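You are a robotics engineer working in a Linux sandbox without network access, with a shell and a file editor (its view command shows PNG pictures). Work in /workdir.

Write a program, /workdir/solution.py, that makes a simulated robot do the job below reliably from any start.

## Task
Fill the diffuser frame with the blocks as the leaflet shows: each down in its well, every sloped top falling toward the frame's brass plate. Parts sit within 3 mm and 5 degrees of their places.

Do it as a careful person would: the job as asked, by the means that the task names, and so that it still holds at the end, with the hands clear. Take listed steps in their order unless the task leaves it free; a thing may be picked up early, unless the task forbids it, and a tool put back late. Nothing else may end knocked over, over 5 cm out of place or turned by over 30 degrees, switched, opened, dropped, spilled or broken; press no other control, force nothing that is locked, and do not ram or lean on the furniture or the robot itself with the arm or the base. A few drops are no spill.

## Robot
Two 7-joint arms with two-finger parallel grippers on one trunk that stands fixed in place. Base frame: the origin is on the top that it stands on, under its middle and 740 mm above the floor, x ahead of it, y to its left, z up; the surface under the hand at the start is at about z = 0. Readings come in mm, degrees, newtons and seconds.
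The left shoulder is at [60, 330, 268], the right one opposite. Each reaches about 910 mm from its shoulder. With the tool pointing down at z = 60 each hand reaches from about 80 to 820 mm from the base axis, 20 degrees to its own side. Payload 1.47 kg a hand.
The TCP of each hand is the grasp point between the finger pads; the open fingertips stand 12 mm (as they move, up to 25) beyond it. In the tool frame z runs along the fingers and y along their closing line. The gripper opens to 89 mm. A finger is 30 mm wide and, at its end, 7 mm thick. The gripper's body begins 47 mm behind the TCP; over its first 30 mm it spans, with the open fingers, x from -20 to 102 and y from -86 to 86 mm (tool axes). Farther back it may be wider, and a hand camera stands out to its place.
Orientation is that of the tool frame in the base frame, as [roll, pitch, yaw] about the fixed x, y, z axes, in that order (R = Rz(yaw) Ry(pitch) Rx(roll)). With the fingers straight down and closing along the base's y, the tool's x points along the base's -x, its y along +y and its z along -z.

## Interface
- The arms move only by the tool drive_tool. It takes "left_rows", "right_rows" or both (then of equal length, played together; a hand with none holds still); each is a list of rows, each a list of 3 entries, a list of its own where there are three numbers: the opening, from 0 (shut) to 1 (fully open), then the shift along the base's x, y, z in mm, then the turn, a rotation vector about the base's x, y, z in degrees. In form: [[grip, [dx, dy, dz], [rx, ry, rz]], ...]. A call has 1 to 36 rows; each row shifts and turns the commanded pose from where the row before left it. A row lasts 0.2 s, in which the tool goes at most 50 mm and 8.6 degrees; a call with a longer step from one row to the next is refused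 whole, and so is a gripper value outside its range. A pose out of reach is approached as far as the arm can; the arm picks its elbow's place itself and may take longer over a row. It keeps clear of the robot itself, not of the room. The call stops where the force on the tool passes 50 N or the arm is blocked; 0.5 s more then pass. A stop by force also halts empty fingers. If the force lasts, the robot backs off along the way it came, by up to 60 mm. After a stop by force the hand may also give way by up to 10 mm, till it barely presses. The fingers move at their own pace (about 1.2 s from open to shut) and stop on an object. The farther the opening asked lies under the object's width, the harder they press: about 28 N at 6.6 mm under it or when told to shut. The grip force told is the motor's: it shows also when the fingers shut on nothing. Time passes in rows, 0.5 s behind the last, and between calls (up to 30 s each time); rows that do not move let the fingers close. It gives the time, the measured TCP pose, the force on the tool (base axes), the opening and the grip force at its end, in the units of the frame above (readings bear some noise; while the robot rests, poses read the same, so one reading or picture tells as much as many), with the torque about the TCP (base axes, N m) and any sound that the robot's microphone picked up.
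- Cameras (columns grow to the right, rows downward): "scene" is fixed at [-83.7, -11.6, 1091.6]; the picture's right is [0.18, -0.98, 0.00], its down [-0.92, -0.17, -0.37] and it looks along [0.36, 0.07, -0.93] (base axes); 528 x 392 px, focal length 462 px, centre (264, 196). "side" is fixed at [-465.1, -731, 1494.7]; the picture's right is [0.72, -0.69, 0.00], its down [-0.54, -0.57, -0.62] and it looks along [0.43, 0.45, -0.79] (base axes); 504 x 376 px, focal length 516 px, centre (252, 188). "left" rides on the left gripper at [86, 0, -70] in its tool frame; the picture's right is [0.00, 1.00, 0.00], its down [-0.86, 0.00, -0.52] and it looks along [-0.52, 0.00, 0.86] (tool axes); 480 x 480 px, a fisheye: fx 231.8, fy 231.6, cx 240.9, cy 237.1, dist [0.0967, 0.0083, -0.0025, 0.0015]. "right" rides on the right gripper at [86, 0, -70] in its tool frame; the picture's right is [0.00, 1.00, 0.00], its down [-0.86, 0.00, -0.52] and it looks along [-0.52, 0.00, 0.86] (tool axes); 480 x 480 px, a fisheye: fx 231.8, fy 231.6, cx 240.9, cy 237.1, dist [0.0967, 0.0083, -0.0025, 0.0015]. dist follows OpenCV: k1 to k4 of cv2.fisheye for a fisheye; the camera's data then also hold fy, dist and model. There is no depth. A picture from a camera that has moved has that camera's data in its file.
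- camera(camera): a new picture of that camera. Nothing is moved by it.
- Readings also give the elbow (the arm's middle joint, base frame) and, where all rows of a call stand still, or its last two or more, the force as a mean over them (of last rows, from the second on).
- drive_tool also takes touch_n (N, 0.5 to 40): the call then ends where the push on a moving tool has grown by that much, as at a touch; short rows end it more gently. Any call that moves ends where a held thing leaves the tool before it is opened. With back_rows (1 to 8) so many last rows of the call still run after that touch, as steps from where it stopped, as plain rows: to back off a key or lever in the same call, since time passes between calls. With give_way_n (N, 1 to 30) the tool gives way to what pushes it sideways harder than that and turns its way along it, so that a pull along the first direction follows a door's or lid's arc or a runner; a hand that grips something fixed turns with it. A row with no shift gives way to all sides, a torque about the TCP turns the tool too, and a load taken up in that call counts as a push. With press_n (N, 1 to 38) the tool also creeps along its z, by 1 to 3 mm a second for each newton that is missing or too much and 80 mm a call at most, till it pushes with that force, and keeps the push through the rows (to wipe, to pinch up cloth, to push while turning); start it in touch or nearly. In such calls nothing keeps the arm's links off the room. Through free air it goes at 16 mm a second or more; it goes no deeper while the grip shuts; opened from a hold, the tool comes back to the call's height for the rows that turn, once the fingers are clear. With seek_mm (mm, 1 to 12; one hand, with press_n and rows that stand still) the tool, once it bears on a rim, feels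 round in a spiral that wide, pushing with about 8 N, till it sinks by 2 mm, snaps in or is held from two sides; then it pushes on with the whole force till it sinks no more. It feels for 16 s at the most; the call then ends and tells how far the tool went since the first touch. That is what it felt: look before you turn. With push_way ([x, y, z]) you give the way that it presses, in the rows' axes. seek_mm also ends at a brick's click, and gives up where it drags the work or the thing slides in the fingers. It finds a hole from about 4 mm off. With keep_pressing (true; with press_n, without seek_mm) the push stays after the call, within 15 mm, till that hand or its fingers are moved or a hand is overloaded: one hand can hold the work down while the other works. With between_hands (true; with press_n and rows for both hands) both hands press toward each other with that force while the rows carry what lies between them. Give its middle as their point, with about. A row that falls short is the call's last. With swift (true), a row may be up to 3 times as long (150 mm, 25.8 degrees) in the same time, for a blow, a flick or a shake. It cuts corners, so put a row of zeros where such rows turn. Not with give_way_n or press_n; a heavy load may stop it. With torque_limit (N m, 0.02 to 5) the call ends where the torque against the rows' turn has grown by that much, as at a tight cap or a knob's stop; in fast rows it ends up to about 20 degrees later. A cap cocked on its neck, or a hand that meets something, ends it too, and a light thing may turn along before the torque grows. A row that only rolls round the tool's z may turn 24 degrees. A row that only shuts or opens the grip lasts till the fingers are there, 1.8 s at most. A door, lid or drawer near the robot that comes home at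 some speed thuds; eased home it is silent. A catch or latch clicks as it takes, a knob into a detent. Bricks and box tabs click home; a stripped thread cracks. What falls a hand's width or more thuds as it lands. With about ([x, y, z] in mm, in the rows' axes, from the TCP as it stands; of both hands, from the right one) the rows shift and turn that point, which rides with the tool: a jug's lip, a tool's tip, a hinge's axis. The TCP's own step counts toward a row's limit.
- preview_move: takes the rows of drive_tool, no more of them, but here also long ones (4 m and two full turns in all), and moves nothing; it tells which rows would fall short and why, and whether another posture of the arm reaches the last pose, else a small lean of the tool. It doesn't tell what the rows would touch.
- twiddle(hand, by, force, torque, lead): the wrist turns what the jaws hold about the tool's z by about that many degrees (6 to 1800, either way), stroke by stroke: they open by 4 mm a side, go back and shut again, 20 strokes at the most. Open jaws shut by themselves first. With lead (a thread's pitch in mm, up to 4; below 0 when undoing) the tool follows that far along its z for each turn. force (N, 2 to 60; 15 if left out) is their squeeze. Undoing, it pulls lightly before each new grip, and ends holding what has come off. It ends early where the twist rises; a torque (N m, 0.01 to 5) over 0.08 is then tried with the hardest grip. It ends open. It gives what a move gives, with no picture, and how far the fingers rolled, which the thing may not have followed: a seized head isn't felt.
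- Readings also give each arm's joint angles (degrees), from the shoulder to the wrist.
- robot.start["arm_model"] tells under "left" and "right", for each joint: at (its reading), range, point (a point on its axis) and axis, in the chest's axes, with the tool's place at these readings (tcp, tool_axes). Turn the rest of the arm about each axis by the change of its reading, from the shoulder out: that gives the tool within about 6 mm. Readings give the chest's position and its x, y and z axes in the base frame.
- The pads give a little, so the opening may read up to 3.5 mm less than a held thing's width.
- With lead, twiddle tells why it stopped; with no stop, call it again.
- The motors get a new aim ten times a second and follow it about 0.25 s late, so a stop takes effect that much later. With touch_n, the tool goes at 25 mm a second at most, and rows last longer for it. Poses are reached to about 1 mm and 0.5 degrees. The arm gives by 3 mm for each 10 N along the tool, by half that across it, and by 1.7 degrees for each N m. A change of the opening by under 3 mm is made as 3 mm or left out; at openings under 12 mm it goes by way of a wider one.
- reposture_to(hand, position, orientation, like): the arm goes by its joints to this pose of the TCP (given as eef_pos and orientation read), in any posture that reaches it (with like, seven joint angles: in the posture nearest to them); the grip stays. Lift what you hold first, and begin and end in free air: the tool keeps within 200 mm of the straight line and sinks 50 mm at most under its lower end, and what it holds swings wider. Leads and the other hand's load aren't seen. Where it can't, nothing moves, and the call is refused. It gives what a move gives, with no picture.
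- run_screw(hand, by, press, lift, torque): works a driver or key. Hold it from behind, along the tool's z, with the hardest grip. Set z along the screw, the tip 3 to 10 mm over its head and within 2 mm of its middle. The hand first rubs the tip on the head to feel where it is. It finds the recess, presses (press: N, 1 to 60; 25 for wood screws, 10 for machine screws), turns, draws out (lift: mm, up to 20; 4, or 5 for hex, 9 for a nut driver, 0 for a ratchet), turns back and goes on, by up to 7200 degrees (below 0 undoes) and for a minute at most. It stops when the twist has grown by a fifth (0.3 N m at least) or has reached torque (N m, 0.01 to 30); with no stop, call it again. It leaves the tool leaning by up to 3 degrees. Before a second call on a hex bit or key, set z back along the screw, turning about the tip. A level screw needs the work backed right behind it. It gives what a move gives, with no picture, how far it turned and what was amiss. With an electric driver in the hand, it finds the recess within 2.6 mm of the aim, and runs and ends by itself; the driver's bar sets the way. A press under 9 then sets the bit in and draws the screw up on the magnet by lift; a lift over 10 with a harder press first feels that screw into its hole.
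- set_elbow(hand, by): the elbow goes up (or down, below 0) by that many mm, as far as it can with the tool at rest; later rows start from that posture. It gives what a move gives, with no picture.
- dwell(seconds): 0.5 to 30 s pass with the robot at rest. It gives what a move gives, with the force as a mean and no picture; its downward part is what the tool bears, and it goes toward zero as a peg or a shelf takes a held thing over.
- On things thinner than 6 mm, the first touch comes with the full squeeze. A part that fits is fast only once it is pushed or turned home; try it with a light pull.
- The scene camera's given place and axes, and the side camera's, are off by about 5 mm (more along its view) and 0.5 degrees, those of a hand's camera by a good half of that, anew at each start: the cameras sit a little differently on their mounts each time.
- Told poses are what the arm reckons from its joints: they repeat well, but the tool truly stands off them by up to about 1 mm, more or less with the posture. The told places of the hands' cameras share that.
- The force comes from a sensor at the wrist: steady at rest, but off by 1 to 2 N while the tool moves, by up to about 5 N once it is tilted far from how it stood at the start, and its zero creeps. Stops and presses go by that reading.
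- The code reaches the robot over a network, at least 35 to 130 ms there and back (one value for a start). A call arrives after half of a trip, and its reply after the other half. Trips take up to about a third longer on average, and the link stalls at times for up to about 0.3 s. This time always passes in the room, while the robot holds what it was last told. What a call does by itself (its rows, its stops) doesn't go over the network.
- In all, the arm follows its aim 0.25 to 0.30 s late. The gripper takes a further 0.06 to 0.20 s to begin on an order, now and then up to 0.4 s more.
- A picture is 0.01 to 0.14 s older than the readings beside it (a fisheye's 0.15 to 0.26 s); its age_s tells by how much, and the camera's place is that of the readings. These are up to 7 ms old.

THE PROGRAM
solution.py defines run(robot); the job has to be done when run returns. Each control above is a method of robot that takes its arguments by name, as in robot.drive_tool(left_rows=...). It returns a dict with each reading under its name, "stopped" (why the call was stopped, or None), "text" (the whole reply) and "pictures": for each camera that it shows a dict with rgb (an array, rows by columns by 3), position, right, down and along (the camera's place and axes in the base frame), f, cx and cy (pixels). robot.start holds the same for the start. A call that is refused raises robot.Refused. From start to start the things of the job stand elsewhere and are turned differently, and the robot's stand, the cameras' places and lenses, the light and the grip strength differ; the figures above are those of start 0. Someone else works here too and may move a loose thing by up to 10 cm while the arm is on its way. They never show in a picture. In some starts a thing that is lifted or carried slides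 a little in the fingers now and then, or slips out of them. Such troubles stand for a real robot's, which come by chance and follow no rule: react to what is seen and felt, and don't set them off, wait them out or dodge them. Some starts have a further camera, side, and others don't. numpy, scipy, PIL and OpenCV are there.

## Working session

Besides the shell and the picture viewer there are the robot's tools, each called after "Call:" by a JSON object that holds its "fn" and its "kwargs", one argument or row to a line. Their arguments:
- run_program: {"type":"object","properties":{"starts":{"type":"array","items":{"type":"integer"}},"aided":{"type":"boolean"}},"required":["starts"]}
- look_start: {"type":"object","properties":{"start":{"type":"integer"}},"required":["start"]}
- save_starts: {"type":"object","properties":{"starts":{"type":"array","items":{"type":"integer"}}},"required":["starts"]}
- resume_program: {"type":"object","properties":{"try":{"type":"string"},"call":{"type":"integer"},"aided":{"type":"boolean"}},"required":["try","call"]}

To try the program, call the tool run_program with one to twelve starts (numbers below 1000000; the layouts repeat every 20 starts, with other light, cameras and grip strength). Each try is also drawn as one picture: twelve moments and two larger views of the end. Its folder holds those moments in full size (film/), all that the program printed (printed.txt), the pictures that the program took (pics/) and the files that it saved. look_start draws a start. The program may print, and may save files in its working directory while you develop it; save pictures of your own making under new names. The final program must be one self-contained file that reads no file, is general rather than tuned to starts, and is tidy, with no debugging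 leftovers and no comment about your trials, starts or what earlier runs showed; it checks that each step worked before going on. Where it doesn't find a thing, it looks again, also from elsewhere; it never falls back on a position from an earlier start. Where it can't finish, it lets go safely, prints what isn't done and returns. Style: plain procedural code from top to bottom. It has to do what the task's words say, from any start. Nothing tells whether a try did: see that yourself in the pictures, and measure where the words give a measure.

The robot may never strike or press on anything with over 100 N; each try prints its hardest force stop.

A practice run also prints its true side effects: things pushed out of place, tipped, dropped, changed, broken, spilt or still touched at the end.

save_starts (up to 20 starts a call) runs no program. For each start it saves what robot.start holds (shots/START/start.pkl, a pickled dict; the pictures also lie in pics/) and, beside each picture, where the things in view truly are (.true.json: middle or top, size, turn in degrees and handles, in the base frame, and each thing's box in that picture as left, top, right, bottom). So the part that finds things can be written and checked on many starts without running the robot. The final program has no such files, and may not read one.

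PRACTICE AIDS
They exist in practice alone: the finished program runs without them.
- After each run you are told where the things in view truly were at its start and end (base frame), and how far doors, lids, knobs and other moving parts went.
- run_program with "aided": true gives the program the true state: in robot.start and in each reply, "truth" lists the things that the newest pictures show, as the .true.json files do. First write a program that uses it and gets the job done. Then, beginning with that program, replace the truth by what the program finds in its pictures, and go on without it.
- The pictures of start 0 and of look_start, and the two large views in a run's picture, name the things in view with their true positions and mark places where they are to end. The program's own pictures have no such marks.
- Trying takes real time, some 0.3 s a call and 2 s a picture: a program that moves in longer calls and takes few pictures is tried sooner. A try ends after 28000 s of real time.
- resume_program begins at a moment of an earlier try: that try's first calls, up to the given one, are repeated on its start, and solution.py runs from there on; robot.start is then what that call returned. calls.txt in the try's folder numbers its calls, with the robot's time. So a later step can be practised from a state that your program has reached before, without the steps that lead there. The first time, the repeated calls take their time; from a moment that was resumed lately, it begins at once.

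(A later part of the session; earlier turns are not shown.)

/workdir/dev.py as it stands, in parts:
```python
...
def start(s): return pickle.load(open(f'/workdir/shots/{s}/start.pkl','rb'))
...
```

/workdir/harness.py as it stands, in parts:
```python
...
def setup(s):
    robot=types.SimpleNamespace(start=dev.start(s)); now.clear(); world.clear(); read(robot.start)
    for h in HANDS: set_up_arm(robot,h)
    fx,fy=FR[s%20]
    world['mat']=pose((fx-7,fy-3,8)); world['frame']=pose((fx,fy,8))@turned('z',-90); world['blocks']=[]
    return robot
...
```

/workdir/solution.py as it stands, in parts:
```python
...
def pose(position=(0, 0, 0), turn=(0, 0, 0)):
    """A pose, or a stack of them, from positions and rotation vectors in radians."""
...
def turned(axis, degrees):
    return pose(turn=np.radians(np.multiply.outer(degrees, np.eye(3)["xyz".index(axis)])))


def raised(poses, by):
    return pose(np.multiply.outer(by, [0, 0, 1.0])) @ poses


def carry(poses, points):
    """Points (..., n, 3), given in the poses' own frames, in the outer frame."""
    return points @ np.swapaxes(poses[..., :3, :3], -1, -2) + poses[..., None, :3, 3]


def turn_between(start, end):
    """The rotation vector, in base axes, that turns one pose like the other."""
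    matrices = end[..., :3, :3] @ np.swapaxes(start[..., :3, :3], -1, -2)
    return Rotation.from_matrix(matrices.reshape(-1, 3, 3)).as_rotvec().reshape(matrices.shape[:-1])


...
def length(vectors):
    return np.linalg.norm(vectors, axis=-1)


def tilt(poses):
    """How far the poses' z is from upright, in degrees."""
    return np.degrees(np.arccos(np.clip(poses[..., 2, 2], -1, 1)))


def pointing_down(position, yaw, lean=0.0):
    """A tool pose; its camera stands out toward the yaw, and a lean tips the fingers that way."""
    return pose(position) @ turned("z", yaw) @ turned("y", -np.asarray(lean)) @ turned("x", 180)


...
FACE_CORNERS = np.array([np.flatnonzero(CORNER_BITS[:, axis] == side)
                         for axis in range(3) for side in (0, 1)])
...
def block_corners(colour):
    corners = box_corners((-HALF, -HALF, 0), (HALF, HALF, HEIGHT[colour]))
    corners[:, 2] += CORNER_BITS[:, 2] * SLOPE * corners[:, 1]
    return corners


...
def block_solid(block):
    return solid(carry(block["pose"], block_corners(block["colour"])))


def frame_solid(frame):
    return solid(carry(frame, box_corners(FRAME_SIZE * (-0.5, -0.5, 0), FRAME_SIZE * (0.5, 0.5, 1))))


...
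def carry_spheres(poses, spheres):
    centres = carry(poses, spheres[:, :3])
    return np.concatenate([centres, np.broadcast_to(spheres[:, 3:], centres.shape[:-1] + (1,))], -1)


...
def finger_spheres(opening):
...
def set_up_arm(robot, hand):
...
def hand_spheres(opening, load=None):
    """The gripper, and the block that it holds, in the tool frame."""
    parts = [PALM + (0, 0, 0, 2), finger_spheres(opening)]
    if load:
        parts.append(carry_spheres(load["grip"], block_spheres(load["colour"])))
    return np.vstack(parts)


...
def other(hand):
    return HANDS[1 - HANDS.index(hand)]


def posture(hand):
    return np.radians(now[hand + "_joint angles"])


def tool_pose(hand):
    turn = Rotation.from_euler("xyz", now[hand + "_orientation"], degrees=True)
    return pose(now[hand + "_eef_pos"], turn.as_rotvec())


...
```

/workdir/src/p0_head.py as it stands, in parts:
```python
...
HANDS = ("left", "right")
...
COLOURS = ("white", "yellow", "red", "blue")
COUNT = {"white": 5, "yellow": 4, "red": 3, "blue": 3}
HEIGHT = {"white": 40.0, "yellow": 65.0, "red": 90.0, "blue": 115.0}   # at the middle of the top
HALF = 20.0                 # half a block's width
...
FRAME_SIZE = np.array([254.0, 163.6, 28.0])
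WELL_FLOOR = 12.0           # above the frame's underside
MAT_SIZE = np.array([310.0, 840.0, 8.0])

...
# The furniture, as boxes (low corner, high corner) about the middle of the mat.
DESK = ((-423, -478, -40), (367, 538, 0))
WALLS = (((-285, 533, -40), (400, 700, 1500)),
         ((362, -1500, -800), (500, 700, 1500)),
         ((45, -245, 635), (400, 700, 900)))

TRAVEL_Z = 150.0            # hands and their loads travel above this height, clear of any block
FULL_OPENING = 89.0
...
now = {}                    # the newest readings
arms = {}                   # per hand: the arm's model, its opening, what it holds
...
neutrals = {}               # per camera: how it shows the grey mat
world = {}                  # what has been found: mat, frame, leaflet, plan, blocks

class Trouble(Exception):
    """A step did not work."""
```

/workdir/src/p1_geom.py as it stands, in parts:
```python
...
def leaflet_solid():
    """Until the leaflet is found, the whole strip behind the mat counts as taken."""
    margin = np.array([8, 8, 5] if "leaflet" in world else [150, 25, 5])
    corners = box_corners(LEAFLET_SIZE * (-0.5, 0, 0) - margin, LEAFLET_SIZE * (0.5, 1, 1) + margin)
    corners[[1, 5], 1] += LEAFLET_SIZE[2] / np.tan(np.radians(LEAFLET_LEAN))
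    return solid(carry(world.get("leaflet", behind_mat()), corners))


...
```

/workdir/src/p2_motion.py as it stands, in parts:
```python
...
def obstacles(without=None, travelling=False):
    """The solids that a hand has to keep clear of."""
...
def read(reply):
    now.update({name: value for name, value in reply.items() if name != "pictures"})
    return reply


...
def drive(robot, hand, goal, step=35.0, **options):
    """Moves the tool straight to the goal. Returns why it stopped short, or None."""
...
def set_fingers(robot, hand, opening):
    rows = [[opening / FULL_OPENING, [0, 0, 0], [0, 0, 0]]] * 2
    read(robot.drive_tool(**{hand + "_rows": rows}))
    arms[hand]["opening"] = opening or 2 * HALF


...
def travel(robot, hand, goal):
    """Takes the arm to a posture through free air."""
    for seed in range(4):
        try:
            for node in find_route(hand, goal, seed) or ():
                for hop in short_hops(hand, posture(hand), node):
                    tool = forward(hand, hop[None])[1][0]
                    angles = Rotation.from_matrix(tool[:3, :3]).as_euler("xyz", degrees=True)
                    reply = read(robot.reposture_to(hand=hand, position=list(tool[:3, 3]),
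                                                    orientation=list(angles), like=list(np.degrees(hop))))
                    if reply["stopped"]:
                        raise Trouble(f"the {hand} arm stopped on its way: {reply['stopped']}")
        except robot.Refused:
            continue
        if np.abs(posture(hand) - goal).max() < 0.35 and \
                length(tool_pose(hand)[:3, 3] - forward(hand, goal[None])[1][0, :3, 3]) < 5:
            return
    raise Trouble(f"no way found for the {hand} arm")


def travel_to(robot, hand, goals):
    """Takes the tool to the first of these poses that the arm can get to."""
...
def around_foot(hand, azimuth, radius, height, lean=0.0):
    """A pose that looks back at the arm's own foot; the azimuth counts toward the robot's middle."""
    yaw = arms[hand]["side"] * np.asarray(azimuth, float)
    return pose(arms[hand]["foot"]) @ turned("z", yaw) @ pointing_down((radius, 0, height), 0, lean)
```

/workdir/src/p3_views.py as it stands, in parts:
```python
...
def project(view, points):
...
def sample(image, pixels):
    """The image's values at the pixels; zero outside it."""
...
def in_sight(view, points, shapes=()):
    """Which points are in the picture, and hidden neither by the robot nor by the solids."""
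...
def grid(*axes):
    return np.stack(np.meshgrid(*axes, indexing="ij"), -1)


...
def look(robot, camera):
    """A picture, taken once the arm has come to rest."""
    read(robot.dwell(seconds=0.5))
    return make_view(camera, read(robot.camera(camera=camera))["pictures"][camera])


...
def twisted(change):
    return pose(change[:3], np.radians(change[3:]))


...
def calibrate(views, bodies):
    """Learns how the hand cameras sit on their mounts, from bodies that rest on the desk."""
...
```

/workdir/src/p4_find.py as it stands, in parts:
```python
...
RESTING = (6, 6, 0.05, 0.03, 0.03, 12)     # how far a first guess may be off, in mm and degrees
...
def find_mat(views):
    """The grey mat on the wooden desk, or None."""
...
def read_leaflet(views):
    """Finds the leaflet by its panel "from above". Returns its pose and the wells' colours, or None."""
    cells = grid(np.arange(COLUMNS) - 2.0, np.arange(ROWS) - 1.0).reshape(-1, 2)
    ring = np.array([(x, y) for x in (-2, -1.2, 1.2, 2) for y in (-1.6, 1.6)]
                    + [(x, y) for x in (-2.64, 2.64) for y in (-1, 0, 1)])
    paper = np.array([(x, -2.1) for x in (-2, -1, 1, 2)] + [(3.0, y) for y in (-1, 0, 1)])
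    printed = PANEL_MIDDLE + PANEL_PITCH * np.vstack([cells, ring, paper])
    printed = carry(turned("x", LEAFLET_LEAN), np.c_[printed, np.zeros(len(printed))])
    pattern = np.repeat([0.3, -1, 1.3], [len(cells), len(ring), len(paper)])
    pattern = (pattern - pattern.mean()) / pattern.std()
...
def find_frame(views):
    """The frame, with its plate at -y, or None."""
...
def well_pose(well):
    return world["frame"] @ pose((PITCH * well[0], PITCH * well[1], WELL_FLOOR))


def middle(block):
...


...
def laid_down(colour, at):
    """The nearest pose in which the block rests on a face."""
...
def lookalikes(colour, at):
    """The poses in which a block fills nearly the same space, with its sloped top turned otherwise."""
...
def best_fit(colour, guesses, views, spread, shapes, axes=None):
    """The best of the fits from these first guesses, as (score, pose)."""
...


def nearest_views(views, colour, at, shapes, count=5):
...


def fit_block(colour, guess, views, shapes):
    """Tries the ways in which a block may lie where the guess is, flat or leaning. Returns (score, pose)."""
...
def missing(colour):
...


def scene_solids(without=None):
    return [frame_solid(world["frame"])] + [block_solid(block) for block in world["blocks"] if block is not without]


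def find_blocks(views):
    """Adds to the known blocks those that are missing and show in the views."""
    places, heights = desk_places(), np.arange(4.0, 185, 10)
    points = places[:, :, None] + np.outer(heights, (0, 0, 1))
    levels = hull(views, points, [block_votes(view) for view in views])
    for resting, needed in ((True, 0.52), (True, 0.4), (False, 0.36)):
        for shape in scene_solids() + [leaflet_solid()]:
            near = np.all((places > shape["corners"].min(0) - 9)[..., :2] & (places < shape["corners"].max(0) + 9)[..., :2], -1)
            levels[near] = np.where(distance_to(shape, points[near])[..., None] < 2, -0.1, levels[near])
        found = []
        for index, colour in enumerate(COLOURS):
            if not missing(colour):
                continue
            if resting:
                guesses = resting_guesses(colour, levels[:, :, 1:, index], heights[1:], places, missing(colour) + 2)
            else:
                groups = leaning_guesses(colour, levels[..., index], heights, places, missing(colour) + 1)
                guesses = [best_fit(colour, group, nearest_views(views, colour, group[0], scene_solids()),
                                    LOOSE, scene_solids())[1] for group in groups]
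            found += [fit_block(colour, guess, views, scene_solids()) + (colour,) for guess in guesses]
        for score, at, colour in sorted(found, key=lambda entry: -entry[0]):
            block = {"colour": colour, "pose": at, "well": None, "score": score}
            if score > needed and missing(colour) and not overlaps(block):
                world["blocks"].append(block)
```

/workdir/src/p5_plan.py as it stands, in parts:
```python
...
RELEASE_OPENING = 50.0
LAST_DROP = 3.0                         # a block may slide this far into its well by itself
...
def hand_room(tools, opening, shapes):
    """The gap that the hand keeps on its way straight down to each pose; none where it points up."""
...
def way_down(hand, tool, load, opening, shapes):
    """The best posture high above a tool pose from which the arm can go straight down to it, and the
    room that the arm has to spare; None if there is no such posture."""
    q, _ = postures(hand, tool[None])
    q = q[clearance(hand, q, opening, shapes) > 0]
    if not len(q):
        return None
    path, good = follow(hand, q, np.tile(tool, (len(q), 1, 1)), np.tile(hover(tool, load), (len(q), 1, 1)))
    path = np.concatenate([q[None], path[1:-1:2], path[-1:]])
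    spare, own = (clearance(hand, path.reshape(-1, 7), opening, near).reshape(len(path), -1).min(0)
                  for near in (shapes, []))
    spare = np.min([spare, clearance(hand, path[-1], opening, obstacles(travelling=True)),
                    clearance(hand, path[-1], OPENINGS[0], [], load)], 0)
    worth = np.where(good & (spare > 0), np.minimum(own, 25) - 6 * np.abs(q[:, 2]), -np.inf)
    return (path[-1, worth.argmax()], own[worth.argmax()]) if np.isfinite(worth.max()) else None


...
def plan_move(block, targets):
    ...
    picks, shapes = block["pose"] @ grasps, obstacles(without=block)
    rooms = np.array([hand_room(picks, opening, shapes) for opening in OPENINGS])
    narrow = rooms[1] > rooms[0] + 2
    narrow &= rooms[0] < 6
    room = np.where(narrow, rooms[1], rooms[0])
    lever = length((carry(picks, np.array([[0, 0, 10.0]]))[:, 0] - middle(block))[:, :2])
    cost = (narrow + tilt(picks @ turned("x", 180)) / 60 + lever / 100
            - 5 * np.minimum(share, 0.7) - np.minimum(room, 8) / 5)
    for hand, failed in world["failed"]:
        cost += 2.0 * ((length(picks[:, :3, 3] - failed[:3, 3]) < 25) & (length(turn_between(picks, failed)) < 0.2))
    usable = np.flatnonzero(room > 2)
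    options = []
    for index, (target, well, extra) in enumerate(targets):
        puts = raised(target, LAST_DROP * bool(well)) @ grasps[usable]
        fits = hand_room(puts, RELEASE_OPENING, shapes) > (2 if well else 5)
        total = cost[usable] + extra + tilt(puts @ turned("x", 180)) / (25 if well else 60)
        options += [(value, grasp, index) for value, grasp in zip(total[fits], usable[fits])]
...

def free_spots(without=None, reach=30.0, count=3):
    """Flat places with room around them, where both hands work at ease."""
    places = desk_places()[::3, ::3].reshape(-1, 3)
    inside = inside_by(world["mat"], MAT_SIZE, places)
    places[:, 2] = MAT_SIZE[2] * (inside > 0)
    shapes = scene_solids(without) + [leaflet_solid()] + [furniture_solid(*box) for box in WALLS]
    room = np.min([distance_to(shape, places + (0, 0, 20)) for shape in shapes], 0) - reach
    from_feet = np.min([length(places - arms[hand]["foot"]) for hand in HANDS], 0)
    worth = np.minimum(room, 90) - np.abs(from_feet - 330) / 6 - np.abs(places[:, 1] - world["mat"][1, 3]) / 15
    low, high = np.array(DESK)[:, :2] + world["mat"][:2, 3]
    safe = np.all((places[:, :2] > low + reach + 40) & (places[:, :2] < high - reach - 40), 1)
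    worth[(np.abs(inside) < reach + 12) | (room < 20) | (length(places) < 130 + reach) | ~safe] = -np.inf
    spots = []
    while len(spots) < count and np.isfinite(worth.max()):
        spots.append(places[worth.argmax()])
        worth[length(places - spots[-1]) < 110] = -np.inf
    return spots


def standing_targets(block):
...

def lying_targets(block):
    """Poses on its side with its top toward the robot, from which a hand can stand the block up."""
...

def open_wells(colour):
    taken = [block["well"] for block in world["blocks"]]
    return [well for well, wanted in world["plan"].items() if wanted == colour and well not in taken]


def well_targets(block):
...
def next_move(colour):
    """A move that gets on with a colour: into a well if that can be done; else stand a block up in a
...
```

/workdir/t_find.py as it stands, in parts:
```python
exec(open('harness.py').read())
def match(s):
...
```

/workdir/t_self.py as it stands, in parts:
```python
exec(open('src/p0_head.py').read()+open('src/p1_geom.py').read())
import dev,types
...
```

```bash
cd /workdir; python - <<'EOF'
p='src/p0_head.py'; s=open(p).read()
s=s.replace("MAT_SIZE = np.array([310.0, 840.0, 8.0])","MAT_SIZE = np.array([310.0, 838.0, 8.0])")
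s=s.replace("""DESK = ((-423, -478, -40), (367, 538, 0))
WALLS = (((-285, 533, -40), (400, 700, 1500)),
         ((362, -1500, -800), (500, 700, 1500)),
         ((45, -245, 635), (400, 700, 900)))""","""DESK = ((-421, -481, -40), (369, 535, 0))
WALLS = (((-285, 530, -40), (400, 700, 1500)),
         ((364, -1500, -800), (500, 700, 1500)),
         ((45, -248, 635), (400, 700, 900)))""")
s=s.replace("world = {}                  # what has been found: mat, frame, leaflet, plan, blocks","world = {}                  # what has been found: mat, frame, leaflet, plan, blocks, failed grasps")
open(p,'w').write(s)
p='harness.py'; s=open(p).read()
s=s.replace("pose((fx-7,fy-3,8))","pose((fx-9,fy,8))"); open(p,'w').write(s)

p='src/p2_motion.py'; s=open(p).read()
s=s.replace('''    """Takes the arm to a posture through free air."""
    for seed in range(4):
''','''    """Takes the arm to a posture through free air. Only one arm is away from its rest at a time."""
    if np.abs(posture(other(hand)) - arms[other(hand)]["rest"]).max() > 0.05:
        park(robot, other(hand))
    for seed in range(4):
''')
s=s.rstrip()+'''


def park(robot, hand):
    """Takes an arm out of the way, to where it then rests."""
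    try:
        travel_to(robot, hand, around_foot(hand, [-15, 0, 10], 230, 340))
    finally:
        arms[hand]["rest"] = posture(hand)


'''
open(p,'w').write(s)

p='src/p5_plan.py'; s=open(p).read()
s=s.replace('''    for hand, failed in world["failed"]:''','''    for failed in world["failed"]:''')
s=s.replace('''def free_spots(''','''def plan_put(hand, targets):
    """The first target that the held block can be taken to, as it sits in the fingers: (posture, pose, well)."""
    load, shapes = arms[hand]["load"], obstacles()
    for target, well, _ in targets:
        target = well_pose(well) if well else target
        tool = raised(target, LAST_DROP) @ np.linalg.inv(load["grip"])
        if hand_room(tool[None], RELEASE_OPENING, shapes)[0] > 0:
            way = way_down(hand, tool, load, RELEASE_OPENING, shapes)
            if way:
                return way[0], target, well
    raise Trouble(f"the {load['colour']} block can't be taken to its place in this grip")


def free_spots(''')
open(p,'w').write(s)
EOF
cat > src/p6_job.py <<'EOF'
# ---------------------------------------------------------------- looking round

def find_desk(robot):
    """Finds the mat, which tells where the desk and the walls are."""
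    views = [make_view(camera, picture) for camera, picture in robot.start["pictures"].items()]
    for _ in range(3):
        mat = find_mat(views)
        if mat is not None:
            world["mat"] = mat
            return
        for hand in HANDS:
            drive(robot, hand, turned("z", 10 * (hand == "left") - 5) @ raised(tool_pose(hand), 30), touch_n=10)
            arms[hand]["rest"] = posture(hand)
        views = [look(robot, camera) for camera in robot.start["pictures"]]
    raise Trouble("the mat is not to be seen")


def viewpoints(hand):
    """Poses from which a hand's camera takes in the desk and the leaflet, each with some alternatives."""
    centre = pose(world["mat"][:3, 3] * (1, 1, 0))
    goals = [around_foot(hand, [-30, -20, -10, 0], 260, 280), around_foot(hand, [20, 30], 370, 290),
             around_foot(hand, [65, 55], 300, 280)]
    for yaw, ahead, height, lean in ((90, -10, 210, 0), (165, 30, 190, 0), (-10, 0, 240, -15)):
        goal = centre @ turned("z", yaw * arms[hand]["side"]) @ pointing_down((ahead, 0, height), 0, lean)
        goals.append(raised(goal, np.array([0, 40])))
    if hand == "right" and "plan" not in world:
        goals.append(centre @ pointing_down([(20, -100, 200), (20, -100, 240)], 180, -15))
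    return goals


def tour(robot):
    """Pictures from all round. Each tour after the first looks from somewhat other places."""
    world["tours"] += 1
    random = np.random.default_rng(world["tours"])
    views = []
    for hand in sorted(HANDS, key=lambda hand: -np.abs(posture(hand) - arms[hand]["rest"]).max()):
        for goals in viewpoints(hand):
            if world["tours"] > 1:
                aside = pose(random.uniform(-70, 70, (3, 3)) * (1, 1, 0.3)) @ goals[0]
                goals = np.concatenate([aside @ turned("z", random.uniform(-30, 30, 3)), goals])
            try:
                travel_to(robot, hand, goals)
            except Trouble:
                continue
            views.append(look(robot, hand))
    return views


def set_frame(frame):
    """The seated blocks go with the frame."""
    world["frame"] = frame
    for block in world["blocks"]:
        if block["well"]:
            block["pose"] = well_pose(block["well"])


def well_of(block):
    """The well of its colour in which a block sits as it should, or None."""
    for well in open_wells(block["colour"]):
        proper = dict(block, pose=well_pose(well))
        if length(middle(block) - middle(proper)) < 4 and length(turn_between(block["pose"], proper["pose"])) < 0.1:
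            return well
    return None


def gone(block, views):
    """Whether the views show something else where a block was last known to be."""
    corners = carry(block["pose"], block_corners(block["colour"]))
    faces = corners[FACE_CORNERS]
    points = (0.6 * faces + 0.4 * faces.mean(1, keepdims=True)).reshape(-1, 3)
    shapes = scene_solids() + [leaflet_solid()]
    votes = [sample(view["evidence"][block["colour"]], project(view, points[in_sight(view, points, shapes)]))
             for view in views if length(eye(view)[:3, 3] - points.mean(0)) < 450]
    votes = np.concatenate(votes + [[]])
    return len(votes) > 3 and np.mean(votes > -0.5) < 0.5


def forget(block):
    world["blocks"] = [known for known in world["blocks"] if known is not block]


def refit(block, views):
    """Corrects a block's pose by new views. Returns whether it is still where it was known to be."""
    if gone(block, views):
        return False
    if not block["well"]:
        shapes = scene_solids(block)
        near = nearest_views(views, block["colour"], block["pose"], shapes)
        score, at = fit_block(block["colour"], block["pose"], near, shapes)
        if score < 0.33 or length(middle(block) - middle(dict(block, pose=at))) > 8:
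            return False
        block["pose"] = at
    return True


def survey(robot):
    """Finds the frame, the leaflet's plan and the blocks, or checks what is known of them."""
    for _ in range(3):
        views = tour(robot)
        frame = find_frame(views)
        if frame is None:
            continue
        if not mounts:
            body = {"colour": "frame", "pose": frame}
            calibrate(views, [body])
            frame = body["pose"]
            guesses = world["mat"] @ pose(grid([-12, 0, 12], [-12, 0, 12], [0]).reshape(-1, 3))
            world["mat"] = best_fit("mat", guesses, views, RESTING, ())[1]
        set_frame(frame)
        if "plan" not in world:
            world.update(read_leaflet(views))
        if "plan" not in world:
            continue
        for block in world["blocks"]:
            if not refit(block, views):
                forget(block)
        if any(map(missing, COLOURS)):
            find_blocks(views)
        for block in world["blocks"]:
            block["well"] = block["well"] or well_of(block)
        if not any(map(missing, COLOURS)):
            return
    if "plan" not in world:
        raise Trouble("the frame and the leaflet are not to be seen")


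# ---------------------------------------------------------------- handling a block

def holding(hand):
    return abs(now[hand + "_gripper_width"] - 2 * HALF) < 6


def lower(robot, hand, goal):
    """Goes down to a pose, and gives up at a touch."""
    stopped = drive(robot, hand, goal, step=10, touch_n=8)
    if stopped:
        raise Trouble(f"the {hand} hand stopped on its way down: {stopped}")


def rise(robot, hand):
    """Takes the hand and its load straight up to travelling height."""
    tool = tool_pose(hand)
    spheres = carry_spheres(tool, hand_spheres(arms[hand]["opening"], arms[hand]["load"]))
    short = TRAVEL_Z + 4 - (spheres[:, 2] - spheres[:, 3]).min()
    stopped = short > 3 and drive(robot, hand, raised(tool, short), step=20)
    if stopped:
        raise Trouble(f"the {hand} hand stopped on its way up: {stopped}")


def pick(robot, move):
    """Takes a block up, looking at it twice on the way. Returns False if it needs another grasp."""
    hand, block, grasp = move["hand"], move["block"], np.linalg.inv(move["load"]["grip"])
    travel(robot, hand, move["above"])
    set_fingers(robot, hand, move["opening"])
    planned, views = block["pose"], []
    for last_look in (False, True):
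        views.append(look(robot, hand))
        if not refit(block, views) or any(gone(known, views[-1:]) for known in world["blocks"] if known is block):
            raise Trouble(f"the {block['colour']} block is not where it was")
        if length(turn_between(planned, block["pose"])) > 0.15:
            rise(robot, hand)
            return False
        tool = block["pose"] @ grasp
        fingers = carry_spheres(tool, finger_spheres(move["opening"]))
        clear = block_solid(block)["corners"][:, 2].max() + 15 - (fingers[:, 2] - fingers[:, 3]).min()
        drive(robot, hand, raised(tool, tool_pose(hand)[2, 3] - tool[2, 3]))
        lower(robot, hand, raised(tool, 0 if last_look else clear))
    set_fingers(robot, hand, 0)
    if not holding(hand):
        raise Trouble(f"the fingers did not shut on the {block['colour']} block")
    forget(block)
    arms[hand]["load"] = dict(move["load"])
    rise(robot, hand)
    return True


def held_block(hand):
    load = arms[hand]["load"]
    return {"colour": load["colour"], "pose": tool_pose(hand) @ load["grip"], "well": None}


def measure_grip(hand, view):
    """Finds how the block sits in the fingers now. Returns how far its foot is from where it was thought."""
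    if not holding(hand):
        raise Trouble(f"the block slipped out of the {hand} hand")
    block, tool = held_block(hand), tool_pose(hand)
    colour, spread, shapes = block["colour"], (5, 1.5, 5, 0.4, 6, 0.4), scene_solids()
    score, at = best_fit(colour, [block["pose"]], [view], spread, shapes, tool)
    slides = grid([-10, 0, 10], [0], [-8, 0, 8, 16, 24], [0], [-14, 0, 14], [0]).reshape(-1, 6)
    guesses = [tool @ twisted(slide) @ arms[hand]["load"]["grip"] for slide in slides]
    slid = best_fit(colour, guesses, [view], spread, shapes, tool)
    if slid[0] > score + 0.03:
        score, at = slid
    otherwise = best_fit(colour, lookalikes(colour, at)[1:], [view], spread, shapes, tool)
    if otherwise[0] > score + 0.15:
        score, at = otherwise
    if score < 0.25:
        raise Trouble(f"the {colour} block is not to be made out in the {hand} hand")
    arms[hand]["load"]["grip"] = np.linalg.inv(tool) @ at
    return length(carry(at, block_corners(colour)) - carry(block["pose"], block_corners(colour))).max()


def follow_frame(hand, view):
    """Finds the frame again in a view from over it. Returns how far it is from where it was thought."""
    before = world["frame"]
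    shapes = scene_solids()[1:] + [block_solid(held_block(hand))]
    frame, score, _ = fit("frame", before, [view], (4, 4, 1, 0.03, 0.03, 2), shapes)
    if score < 0.25:
        raise Trouble("the frame is not where it was")
    set_frame(frame)
    return length(frame[:3, 3] - before[:3, 3])


def put(robot, hand, targets):
    """Sets the held block down at the first of the targets that it can be taken to."""
    for _ in range(6):
        above, target, well = plan_put(hand, targets)
        travel(robot, hand, above)

        def tool_at(height):
            return raised(well_pose(well) if well else target, height) @ np.linalg.inv(arms[hand]["load"]["grip"])

        def height():
            return held_block(hand)["pose"][2, 3] - (well_pose(well) if well else target)[2, 3]

        def changed():
            view = look(robot, hand)
            return measure_grip(hand, view) + (follow_frame(hand, view) if well else 0)

        if changed() > 8:
            rise(robot, hand)
            continue
        ready = FRAME_SIZE[2] - WELL_FLOOR + 6
        drive(robot, hand, tool_at(height()))
        if not drive(robot, hand, tool_at(ready), step=10, touch_n=6) and changed() < 8:
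            drive(robot, hand, tool_at(ready - 2))
            drive(robot, hand, tool_at(-1), step=2, touch_n=6)
            if holding(hand) and height() < 6:
                block = {"colour": arms[hand]["load"]["colour"], "pose": well_pose(well) if well else target, "well": None}
                let_go(robot, hand)
                world["blocks"].append(block)
                check_put(robot, hand, block)
                return
        rise(robot, hand)
    raise Trouble("the block does not go down into its place")


def let_go(robot, hand):
    arms[hand]["load"] = None
    set_fingers(robot, hand, RELEASE_OPENING)
    rise(robot, hand)


def check_put(robot, hand, block):
    """Looks at a block that was just let go, and counts it as seated if it sits right in its well."""
    if not refit(block, [look(robot, hand)]):
        forget(block)
        raise Trouble(f"the {block['colour']} block did not stay where it was put")
    block["well"] = well_of(block)
    set_frame(world["frame"])


def get_clear(robot, hand):
    """After a step that did not work: sets down what the hand still holds, and goes up."""
    if arms[hand]["load"] and holding(hand):
        try:
            rise(robot, hand)
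            block = held_block(hand)
            put(robot, hand, resting_targets(block) + standing_targets(block) + lying_targets(block))
        except Trouble:
            if arms[hand]["load"] and holding(hand):
                drive(robot, hand, raised(tool_pose(hand), -TRAVEL_Z - 100), step=5, touch_n=5)
    arms[hand]["load"] = None
    set_fingers(robot, hand, max(RELEASE_OPENING, min(now[hand + "_gripper_width"] + 6, FULL_OPENING)))
    rise(robot, hand)


# ---------------------------------------------------------------- the job

def make_move(robot, move):
    hand = move["hand"]
    try:
        if pick(robot, move):
            targets = [(move["target"], move["well"], 0)]
            put(robot, hand, targets + (well_targets(held_block(hand)) if move["well"] else []))
    except (Trouble, robot.Refused):
        world["failed"].append(move["block"]["pose"] @ np.linalg.inv(move["load"]["grip"]))
        get_clear(robot, hand)
        raise


def fill_frame(robot):
    """Puts the blocks in, colour by colour, and ends once a last look round finds them all in place."""
    setbacks, checked = 0, False
    for _ in range(70):
        colours = [colour for colour in COLOURS if open_wells(colour)]
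        if checked and not colours:
            return
        try:
            checked = not colours
            if checked:
                survey(robot)
                continue
            move = next_move(colours[0])
            if not move:
                raise Trouble(f"no {colours[0]} block can be taken")
            make_move(robot, move)
            setbacks *= not move["well"]
        except (Trouble, robot.Refused) as trouble:
            setbacks += 1
            if setbacks > 6:
                raise
            print(f"Looking again: {trouble}")
            survey(robot)


def run(robot):
    for state in (now, arms, mounts, neutrals, world):
        state.clear()
    world.update(blocks=[], failed=[], tours=0)
    read(robot.start)
    for hand in HANDS:
        set_up_arm(robot, hand)
    try:
        find_desk(robot)
        for hand in HANDS:
            park(robot, hand)
        survey(robot)
        fill_frame(robot)
        for hand in HANDS:
            park(robot, hand)
    except (Trouble, robot.Refused) as trouble:
        print(f"Stopped: {trouble}")
    seated = [block["colour"] for block in world["blocks"] if block["well"]]
    left = [f"{COUNT[colour] - seated.count(colour)} {colour}" for colour in COLOURS if seated.count(colour) < COUNT[colour]]
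    print(f"Not done: these blocks are not in their wells: {', '.join(left)}." if left else "All blocks are in their wells.")
EOF
python - <<'EOF'
p='/workdir/src/p4_find.py'; s=open(p).read()
s=s.replace('''Returns its pose and the wells' colours, or None."""''','''Returns its pose and the wells' colours, if it can."""''')
s=s.replace('''        return None
    return leaflet, dict(zip(map(tuple, cells), colours))''','''        return {}
    return {"leaflet": leaflet, "plan": dict(zip(map(tuple, cells), colours))}''')
s=s.replace('''block = {"colour": colour, "pose": at, "well": None, "score": score}''','''block = {"colour": colour, "pose": at, "well": None}''')
s=s.replace('''    return [frame_solid(world["frame"])] + [block_solid(block) for block in world["blocks"] if block is not without]''','''    return [frame_solid(world["frame"])] + [block_solid(block) for block in world["blocks"] if block is not without]''')
open(p,'w').write(s)
p='/workdir/src/p5_plan.py'; s=open(p).read()
s=s.replace('''def open_wells(''','''def resting_targets(block):
    """Poses in free places on the face that is lowest now."""
    about = pose(-middle(block))
    return [(laid_down(block["colour"], pose(spot) @ turned("z", yaw) @ about @ block["pose"]), None, 0)
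            for spot in free_spots(block, HEIGHT[block["colour"]] / 2 + 8) for yaw in (0, 45, -45, 90, -90, 180)]


def open_wells(''')
open(p,'w').write(s)
EOF
cat > devlog.py <<'EOF'


# ======== development logging
import pickle, time as _time
_shots = []; _t0 = _time.time()
def _desc(at, kind=None):
    c = at[:3, 3] if kind in (None, 'frame') else carry(at, np.array([[0, 0, HEIGHT[kind] / 2 + 2.9]]))[0]
    return '(%.1f %.1f %.1f) yaw %.1f tilt %.1f' % (*c, np.degrees(np.arctan2(at[1, 0], at[0, 0])), tilt(at))
def _truth(at, kind):
    T = now.get('truth')
    if not T: return ''
    c = carry(at, np.array([[0, 0, 14 if kind == 'frame' else HEIGHT[kind] / 2 + 2.9]]))[0]
    t = min(T, key=lambda t: length(c - t['centre']))
    return ' | true %s yaw %s tilt %s err %s' % (t['centre'], t['yaw'], t['tilt'], (c - t['centre']).round(1).tolist())
def _log(*a): print('[%4.0f|%4.0f]' % (now['t'], _time.time() - _t0), *a, flush=True)
def _wrap(name, after=None, before=None):
    f = globals()[name]
    def g(*a, **k):
        b = before(*a, **k) if before else None
        r = f(*a, **k)
        if after: after(r, *a, **k)
        return r
    globals()[name] = g
_last = {}
_make_view = make_view
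def make_view(camera, picture):
    import copy
    _shots.append(dict(cam=camera, tag='', pic=picture, truth=now.get('truth'), now={k: v for k, v in now.items() if k not in ('truth', 'arm_model', 'text')},
                       world=copy.deepcopy(world), mounts=dict(mounts), arms={h: {k: copy.deepcopy(arms[h][k]) for k in ('load', 'opening', 'rest')} for h in HANDS}))
    return _make_view(camera, picture)
_wrap('best_fit', after=lambda r, *a, **k: _last.setdefault('scores', []).append(round(float(r[0]), 2)))
_wrap('fit', after=lambda r, *a, **k: _last.update(fit=r))
_wrap('fit_block', after=lambda r, *a, **k: _last.update(fb=r))
def _after_survey(r, robot):
    _log('survey done #%d' % len(_shots), 'frame', _desc(world['frame']), _truth(world['frame'], 'frame'), 'missing', [missing(c) for c in COLOURS], 'seated', sum(bool(b['well']) for b in world['blocks']))
    for b in world['blocks']:
        if not b['well'] and (tilt(b['pose']) > 1 or world['tours'] > 1): print('       ', b['colour'], _desc(b['pose'], b['colour']))
_wrap('survey', after=_after_survey)
_wrap('tour', after=lambda r, robot: _log('tour', len(r), 'views up to #%d' % (len(_shots) - 1)))
def _before_move(robot, m):
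    b = m['block']; G = np.linalg.inv(m['load']['grip']); X = turned('x', 180)
    _log('MOVE', b['colour'], m['hand'], _desc(b['pose'], b['colour']), 'lean %.0f>%.0f' % (tilt(b['pose'] @ G @ X), tilt(m['target'] @ G @ X)), 'across' if abs(G[0, 1]) > .5 else 'along',
         'depth %.0f open %d cost %.1f' % (HEIGHT[b['colour']] - (G @ pose((0, 0, 24)))[2, 3], m['opening'], m['cost']), '->', tuple(map(int, m['well'])) if m['well'] else _desc(m['target']))
_wrap('make_move', before=_before_move)
def _after_refit(r, b, views):
    if len(views) <= 2 or not r: _log('   refit #%d' % (len(_shots) - 1), r, b['colour'], b['well'], _desc(b['pose'], b['colour']), 'score %.2f' % _last.get('fb', [0])[0], _truth(b['pose'], b['colour']))
_wrap('refit', after=_after_refit, before=lambda *a: _last.pop('fb', None))
_wrap('measure_grip', before=lambda *a: _last.update(scores=[]), after=lambda r, h, v: _log('   grip #%d moved %.1f' % (len(_shots) - 1, r), _last['scores'], _desc(held_block(h)['pose'], arms[h]['load']['colour']), _truth(held_block(h)['pose'], arms[h]['load']['colour'])))
_wrap('follow_frame', after=lambda r, h, v: _log('   frame moved %.1f score %.2f n %d' % (r, *_last['fit'][1:]), _desc(world['frame']), _truth(world['frame'], 'frame')))
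def _after_drive(r, robot, hand, goal, step=35, **k):
    if r or step == 2: _log('   drive', 'off', (tool_pose(hand)[:3, 3] - goal[:3, 3]).round(1).tolist(), 'F', now[hand + '_wrist_force'], 'w', now[hand + '_gripper_width'], str(r)[:90])
_wrap('drive', after=_after_drive)
_wrap('get_clear', before=lambda robot, h: _log('GET CLEAR', h, repr(__import__('sys').exc_info()[1])[:200]))
_run = run
def run(robot):
    try:
        _run(robot)
    finally:
        for s in _shots: s['pic'] = dict(s['pic'], rgb=cv2.imencode('.png', s['pic']['rgb'])[1])
        pickle.dump(_shots, open('shots.pkl', 'wb'))
        _log('end')
EOF
cat > build.sh <<'EOF'
#!/bin/sh
cd /workdir; cat src/p*.py > solution.py; [ "$1" = final ] || cat devlog.py >> solution.py; python -m py_compile solution.py && python -m pyflakes solution.py 2>/dev/null | head
EOF
chmod +x build.sh; ./build.sh; python t_find.py 5 2>&1 | tail -5
```

```text
                                                                       ~~~~~^^^
  File "/workdir/t_find.py", line 9, in match
    if bad or b['score']<.55 or t['tilt']>0: print('   ','BAD' if bad else '   ',b['colour'],desc(b['pose'],b['colour']),'score %.2f'%b['score'],t['t']['centre'],t['t']['yaw'],t['tilt'],e.round(1))
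              ~^^^^^^^^^
KeyError: 'score'
```

```bash
cd /workdir; sed -i "s/ or b\['score'\]<.55//; s/'score %.2f'%b\['score'\],//" t_find.py; python t_find.py 5 6 8 9 12 15 17 2>&1 | tail -70
```

```text
5 (328, 102)   328.3   102.9    7.7 yaw   -89.9 tilt   0.1 1.3109855651855469
      327.5   102.7    7.7 yaw   -90.0 tilt   0.1
  mount left [2.4, 1.72, -3.62] [-0.0, -0.14, 0.5]
  mount right [2.75, 0.3, 0.87] [-0.2, -0.26, -0.4]
   blocks 16.193284511566162
        red   153.3   585.8   20.0 yaw   -58.4 tilt  90.0 [154.0, 584.0, 20.0] -153.0 90 [-0.7  1.8 -0. ]
        yellow   123.9   438.4   20.0 yaw   -63.6 tilt  90.0 [124.0, 438.0, 20.0] -64.0 90 [-0.   0.4 -0. ]
        blue    82.8  -154.5   20.0 yaw    64.8 tilt  90.0 [85.0, -155.0, 20.0] 147.0 90 [-2.1  0.4 -0. ]
    missing [0, 0, 0, 0]
6 (378, -48)   378.9   -48.8    8.0 yaw   -90.1 tilt   0.0 0.8583872318267822
      379.2   -48.6    8.0 yaw   -89.9 tilt   0.0
  mount left [2.4, -2.21, -0.2] [-0.49, -0.11, -0.54]
  mount right [-0.92, -0.76, -2.17] [-0.69, -0.01, -0.23]
   blocks 11.851895809173584
        blue   148.9  -248.5   20.0 yaw    26.9 tilt  90.0 [148.0, -248.0, 20.0] 51.0 90 [ 1.  -0.5 -0. ]
        yellow   264.0   394.5   39.7 yaw    72.2 tilt  17.6 [264.0, 395.0, 39.0] 71.0 18 [ 0.  -0.5  0.6]
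    missing [0, 0, 0, 0]
8 (378, -48)   379.5   -48.0    7.7 yaw   -90.1 tilt   0.1 0.825127363204956
      379.0   -48.7    7.7 yaw   -90.0 tilt   0.0
  mount left [2.68, 0.26, -1.61] [0.06, -0.01, -0.16]
  mount right [-0.29, 0.75, -3.5] [-0.29, -0.18, -0.37]
   blocks 12.683269739151001
        yellow   268.8   423.3   20.0 yaw   175.5 tilt  90.0 [267.0, 424.0, 20.0] 176.0 90 [ 1.8 -0.8  0. ]
    missing [0, 0, 0, 0]
9 (328, 102)   329.2   102.9    8.0 yaw   -90.0 tilt   0.0 0.8106493949890137
      328.1   102.4    8.0 yaw   -90.0 tilt   0.0
  mount left [1.34, 0.11, 1.24] [0.07, 0.17, 0.57]
  mount right [3.07, -3.4, -2.89] [-0.65, -0.07, -0.18]
   blocks 18.207894325256348
        blue    73.7  -207.2   20.0 yaw  -125.9 tilt  90.0 [74.0, -207.0, 20.0] 6.0 90 [-0.2 -0.2 -0. ]
        yellow   121.7    -1.4   20.0 yaw  -117.6 tilt  90.0 [122.0, -2.0, 20.0] -118.0 90 [-0.2  0.6 -0. ]
    missing [0, 0, 0, 0]
12 (328, 52)   328.9    51.5    8.1 yaw   -90.2 tilt   0.0 1.8358128070831299
      328.9    51.6    8.1 yaw   -90.0 tilt   0.0
  mount left [-1.47, -1.1, 2.32] [-0.03, 0.25, 0.05]
  mount right [-2.58, 0.65, -2.05] [0.02, 0.38, -0.16]
   blocks 30.304826736450195
        red   103.2   -91.6   20.0 yaw    66.2 tilt  90.0 [104.0, -91.0, 20.0] 59.0 90 [-0.7 -0.7 -0. ]
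        blue    85.6  -147.6   20.0 yaw    51.9 tilt  90.0 [87.0, -147.0, 20.0] 38.0 90 [-1.4 -0.7 -0. ]
    BAD yellow   191.2   395.0   40.8 yaw   173.1 tilt   0.5 [192.0, 394.0, 44.0] 173.0 0 [-0.8  1.  -3.3]
    BAD yellow   194.0   463.1   40.5 yaw   -54.2 tilt   0.5 [195.0, 462.0, 44.0] -54.0 0 [-1.   1.1 -3.6]
    missing [0, 0, 0, 0]
15 (328, 102)   329.0   101.7    8.0 yaw   -89.8 tilt   0.0 1.966022253036499
      328.8   101.6    8.0 yaw   -90.0 tilt   0.0
  mount left [0.72, -0.69, 1.23] [0.18, -0.17, 0.41]
  mount right [0.54, -1.33, -2.33] [-0.4, 0.12, 0.01]
   blocks 23.35066318511963
    missing [0, 0, 0, 0]
17 (378, 102)   378.3   101.4    8.1 yaw   -90.1 tilt   0.0 1.7973904609680176
      378.4   101.1    8.1 yaw   -90.1 tilt   0.0
  mount left [-1.57, -0.58, 2.53] [0.2, 0.01, 0.12]
  mount right [0.01, 0.14, 0.05] [-0.26, -0.1, -0.29]
   blocks 36.6621298789978
    BAD blue   138.2  -105.5   16.0 yaw    85.3 tilt  89.8 [142.0, -103.0, 20.0] 89.0 90 [-3.7 -2.5 -4. ]
    BAD yellow   162.2   519.1   16.4 yaw   112.7 tilt  89.0 [163.0, 516.0, 20.0] 112.0 90 [-0.7  3.1 -3.6]
    missing [0, 0, 0, 0]
```

Call:
{"fn": "run_program", "kwargs": {
  "starts": [0],
  "aided": true
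}}

```text
start 0: the program ran to its end; ended at 1605 s after 935 calls; force stops 0; side effects: none; picture: runs/009_start0/film.png
truly, at the start (base frame, mm): diffuser block middle [274.0, -93.0, 31.0], turned -94.0 degrees; diffuser block middle [369.0, 382.0, 44.0], turned 89.0 degrees; diffuser block middle [369.0, -178.0, 56.0], turned 6.0 degrees; diffuser block middle [369.0, 297.0, 31.0], turned -175.0 degrees; diffuser block middle [369.0, -263.0, 44.0], turned -90.0 degrees; diffuser block middle [464.0, -93.0, 44.0], turned 2.0 degrees; diffuser block middle [245.0, -308.0, 69.0], turned 31.0 degrees; diffuser block middle [274.0, 382.0, 31.0], turned -93.0 degrees; diffuser block middle [464.0, 382.0, 69.0], turned -6.0 degrees; diffuser block middle [464.0, -178.0, 56.0], turned -177.0 degrees; diffuser block middle [369.0, 467.0, 56.0], turned -94.0 degrees; diffuser block middle [274.0, 297.0, 31.0], turned -174.0 degrees; diffuser block middle [137.0, -149.0, 20.0], turned 174.0 degrees; diffuser block middle [249.0, 577.0, 20.0], turned 6.0 degrees; diffuser block middle [369.0, -93.0, 31.0], turned -180.0 degrees; diffuser frame middle [378.0, 102.0, 22.0], turned -90.0 degrees
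truly, at the end (base frame, mm): diffuser block middle [333.0, 58.0, 43.0], turned -90.0 degrees; diffuser block middle [369.0, 382.0, 44.0], turned 89.0 degrees; diffuser block middle [369.0, -178.0, 56.0], turned 6.0 degrees; diffuser block middle [378.0, 103.0, 43.0], turned -90.0 degrees; diffuser block middle [369.0, -263.0, 44.0], turned -90.0 degrees; diffuser block middle [158.0, 177.0, 36.0], turned -90.0 degrees; diffuser block middle [245.0, -308.0, 69.0], turned 31.0 degrees; diffuser block middle [423.0, 147.0, 43.0], turned -90.0 degrees; diffuser block middle [464.0, 382.0, 69.0], turned -6.0 degrees; diffuser block middle [464.0, -178.0, 56.0], turned -177.0 degrees; diffuser block middle [369.0, 467.0, 56.0], turned -94.0 degrees; diffuser block middle [333.0, 192.0, 43.0], turned -90.0 degrees; diffuser block middle [137.0, -149.0, 20.0], turned 174.0 degrees; diffuser block middle [249.0, 577.0, 20.0], turned 6.0 degrees; diffuser block middle [160.0, 28.0, 23.0], turned 91.0 degrees; diffuser frame middle [378.0, 103.0, 22.0], turned -90.0 degrees
w 90.1 tilt 0.0 score 0.63  | true [160.0, 28.0, 23.0] yaw 91.0 tilt 0 err [-1.0, -0.5, -0.1]
[1535| 978] MOVE white left (159.0 27.5 22.9) yaw 90.1 tilt 0.0 lean 0>0 across depth 25 open 60 cost -4.2 -> (2, 1)
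[1543| 982]    refit #237 True white None (160.0 28.2 20.0) yaw 90.3 tilt 90.0 score 0.56  | true [160.0, 28.0, 23.0] yaw 91.0 tilt 0 err [0.0, 0.2, -3.0]
[1543| 984] MOVE white left (160.0 28.2 20.0) yaw 90.3 tilt 90.0 lean 30>60 across depth 23 open 60 cost -3.4 -> (23.2 161.7 0.0) yaw 90.0 tilt 0.0
[1552| 988]    refit #238 True white None (158.6 27.3 22.9) yaw 90.7 tilt 0.0 score 0.63  | true [160.0, 28.0, 23.0] yaw 91.0 tilt 0 err [-1.4, -0.7, -0.1]
[1552| 989] MOVE white left (158.6 27.3 22.9) yaw 90.7 tilt 0.0 lean 0>0 across depth 25 open 60 cost -4.2 -> (2, 1)
[1561| 994]    refit #239 True white None (160.0 28.1 20.0) yaw 90.3 tilt 90.0 score 0.53  | true [160.0, 28.0, 23.0] yaw 91.0 tilt 0 err [0.0, 0.1, -3.0]
[1561| 996] MOVE white left (160.0 28.1 20.0) yaw 90.3 tilt 90.0 lean 30>60 across depth 23 open 60 cost -3.4 -> (23.2 161.7 0.0) yaw 90.0 tilt 0.0
[1570|1000]    refit #240 True white None (163.5 27.4 20.0) yaw -89.0 tilt 90.0 score 0.60  | true [160.0, 28.0, 23.0] yaw 91.0 tilt 0 err [3.5, -0.6, -3.0]
[1570|1002] MOVE white left (163.5 27.4 20.0) yaw -89.0 tilt 90.0 lean 30>60 across depth 23 open 60 cost -3.1 -> (23.2 161.7 0.0) yaw -90.0 tilt 0.0
[1575|1004]    refit #241 True white None (158.9 27.3 22.9) yaw 90.5 tilt 0.0 score 0.60  | true [160.0, 28.0, 23.0] yaw 91.0 tilt 0 err [-1.1, -0.7, -0.1]
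[1575|1005] MOVE white left (158.9 27.3 22.9) yaw 90.5 tilt 0.0 lean 0>0 across depth 25 open 60 cost -4.2 -> (2, 1)
[1583|1010]    refit #242 True white None (160.0 28.1 20.0) yaw 90.5 tilt 90.0 score 0.53  | true [160.0, 28.0, 23.0] yaw 91.0 tilt 0 err [-0.0, 0.1, -3.0]
[1583|1011] MOVE white left (160.0 28.1 20.0) yaw 90.5 tilt 90.0 lean 30>60 across depth 23 open 60 cost -3.4 -> (23.2 161.7 0.0) yaw 90.0 tilt 0.0
[1592|1016]    refit #243 True white None (158.7 27.3 22.9) yaw 91.0 tilt 0.0 score 0.60  | true [160.0, 28.0, 23.0] yaw 91.0 tilt 0 err [-1.3, -0.7, -0.1]
[1592|1017] MOVE white left (158.7 27.3 22.9) yaw 91.0 tilt 0.0 lean 0>0 across depth 25 open 60 cost -4.2 -> (2, 1)
[1600|1021]    refit #244 True white None (159.9 28.1 20.0) yaw 90.3 tilt 90.0 score 0.53  | true [160.0, 28.0, 23.0] yaw 91.0 tilt 0 err [-0.1, 0.1, -3.0]
Not done: these blocks are not in their wells: 1 white, 4 yellow, 3 red, 3 blue.
[1605|1027] end
```

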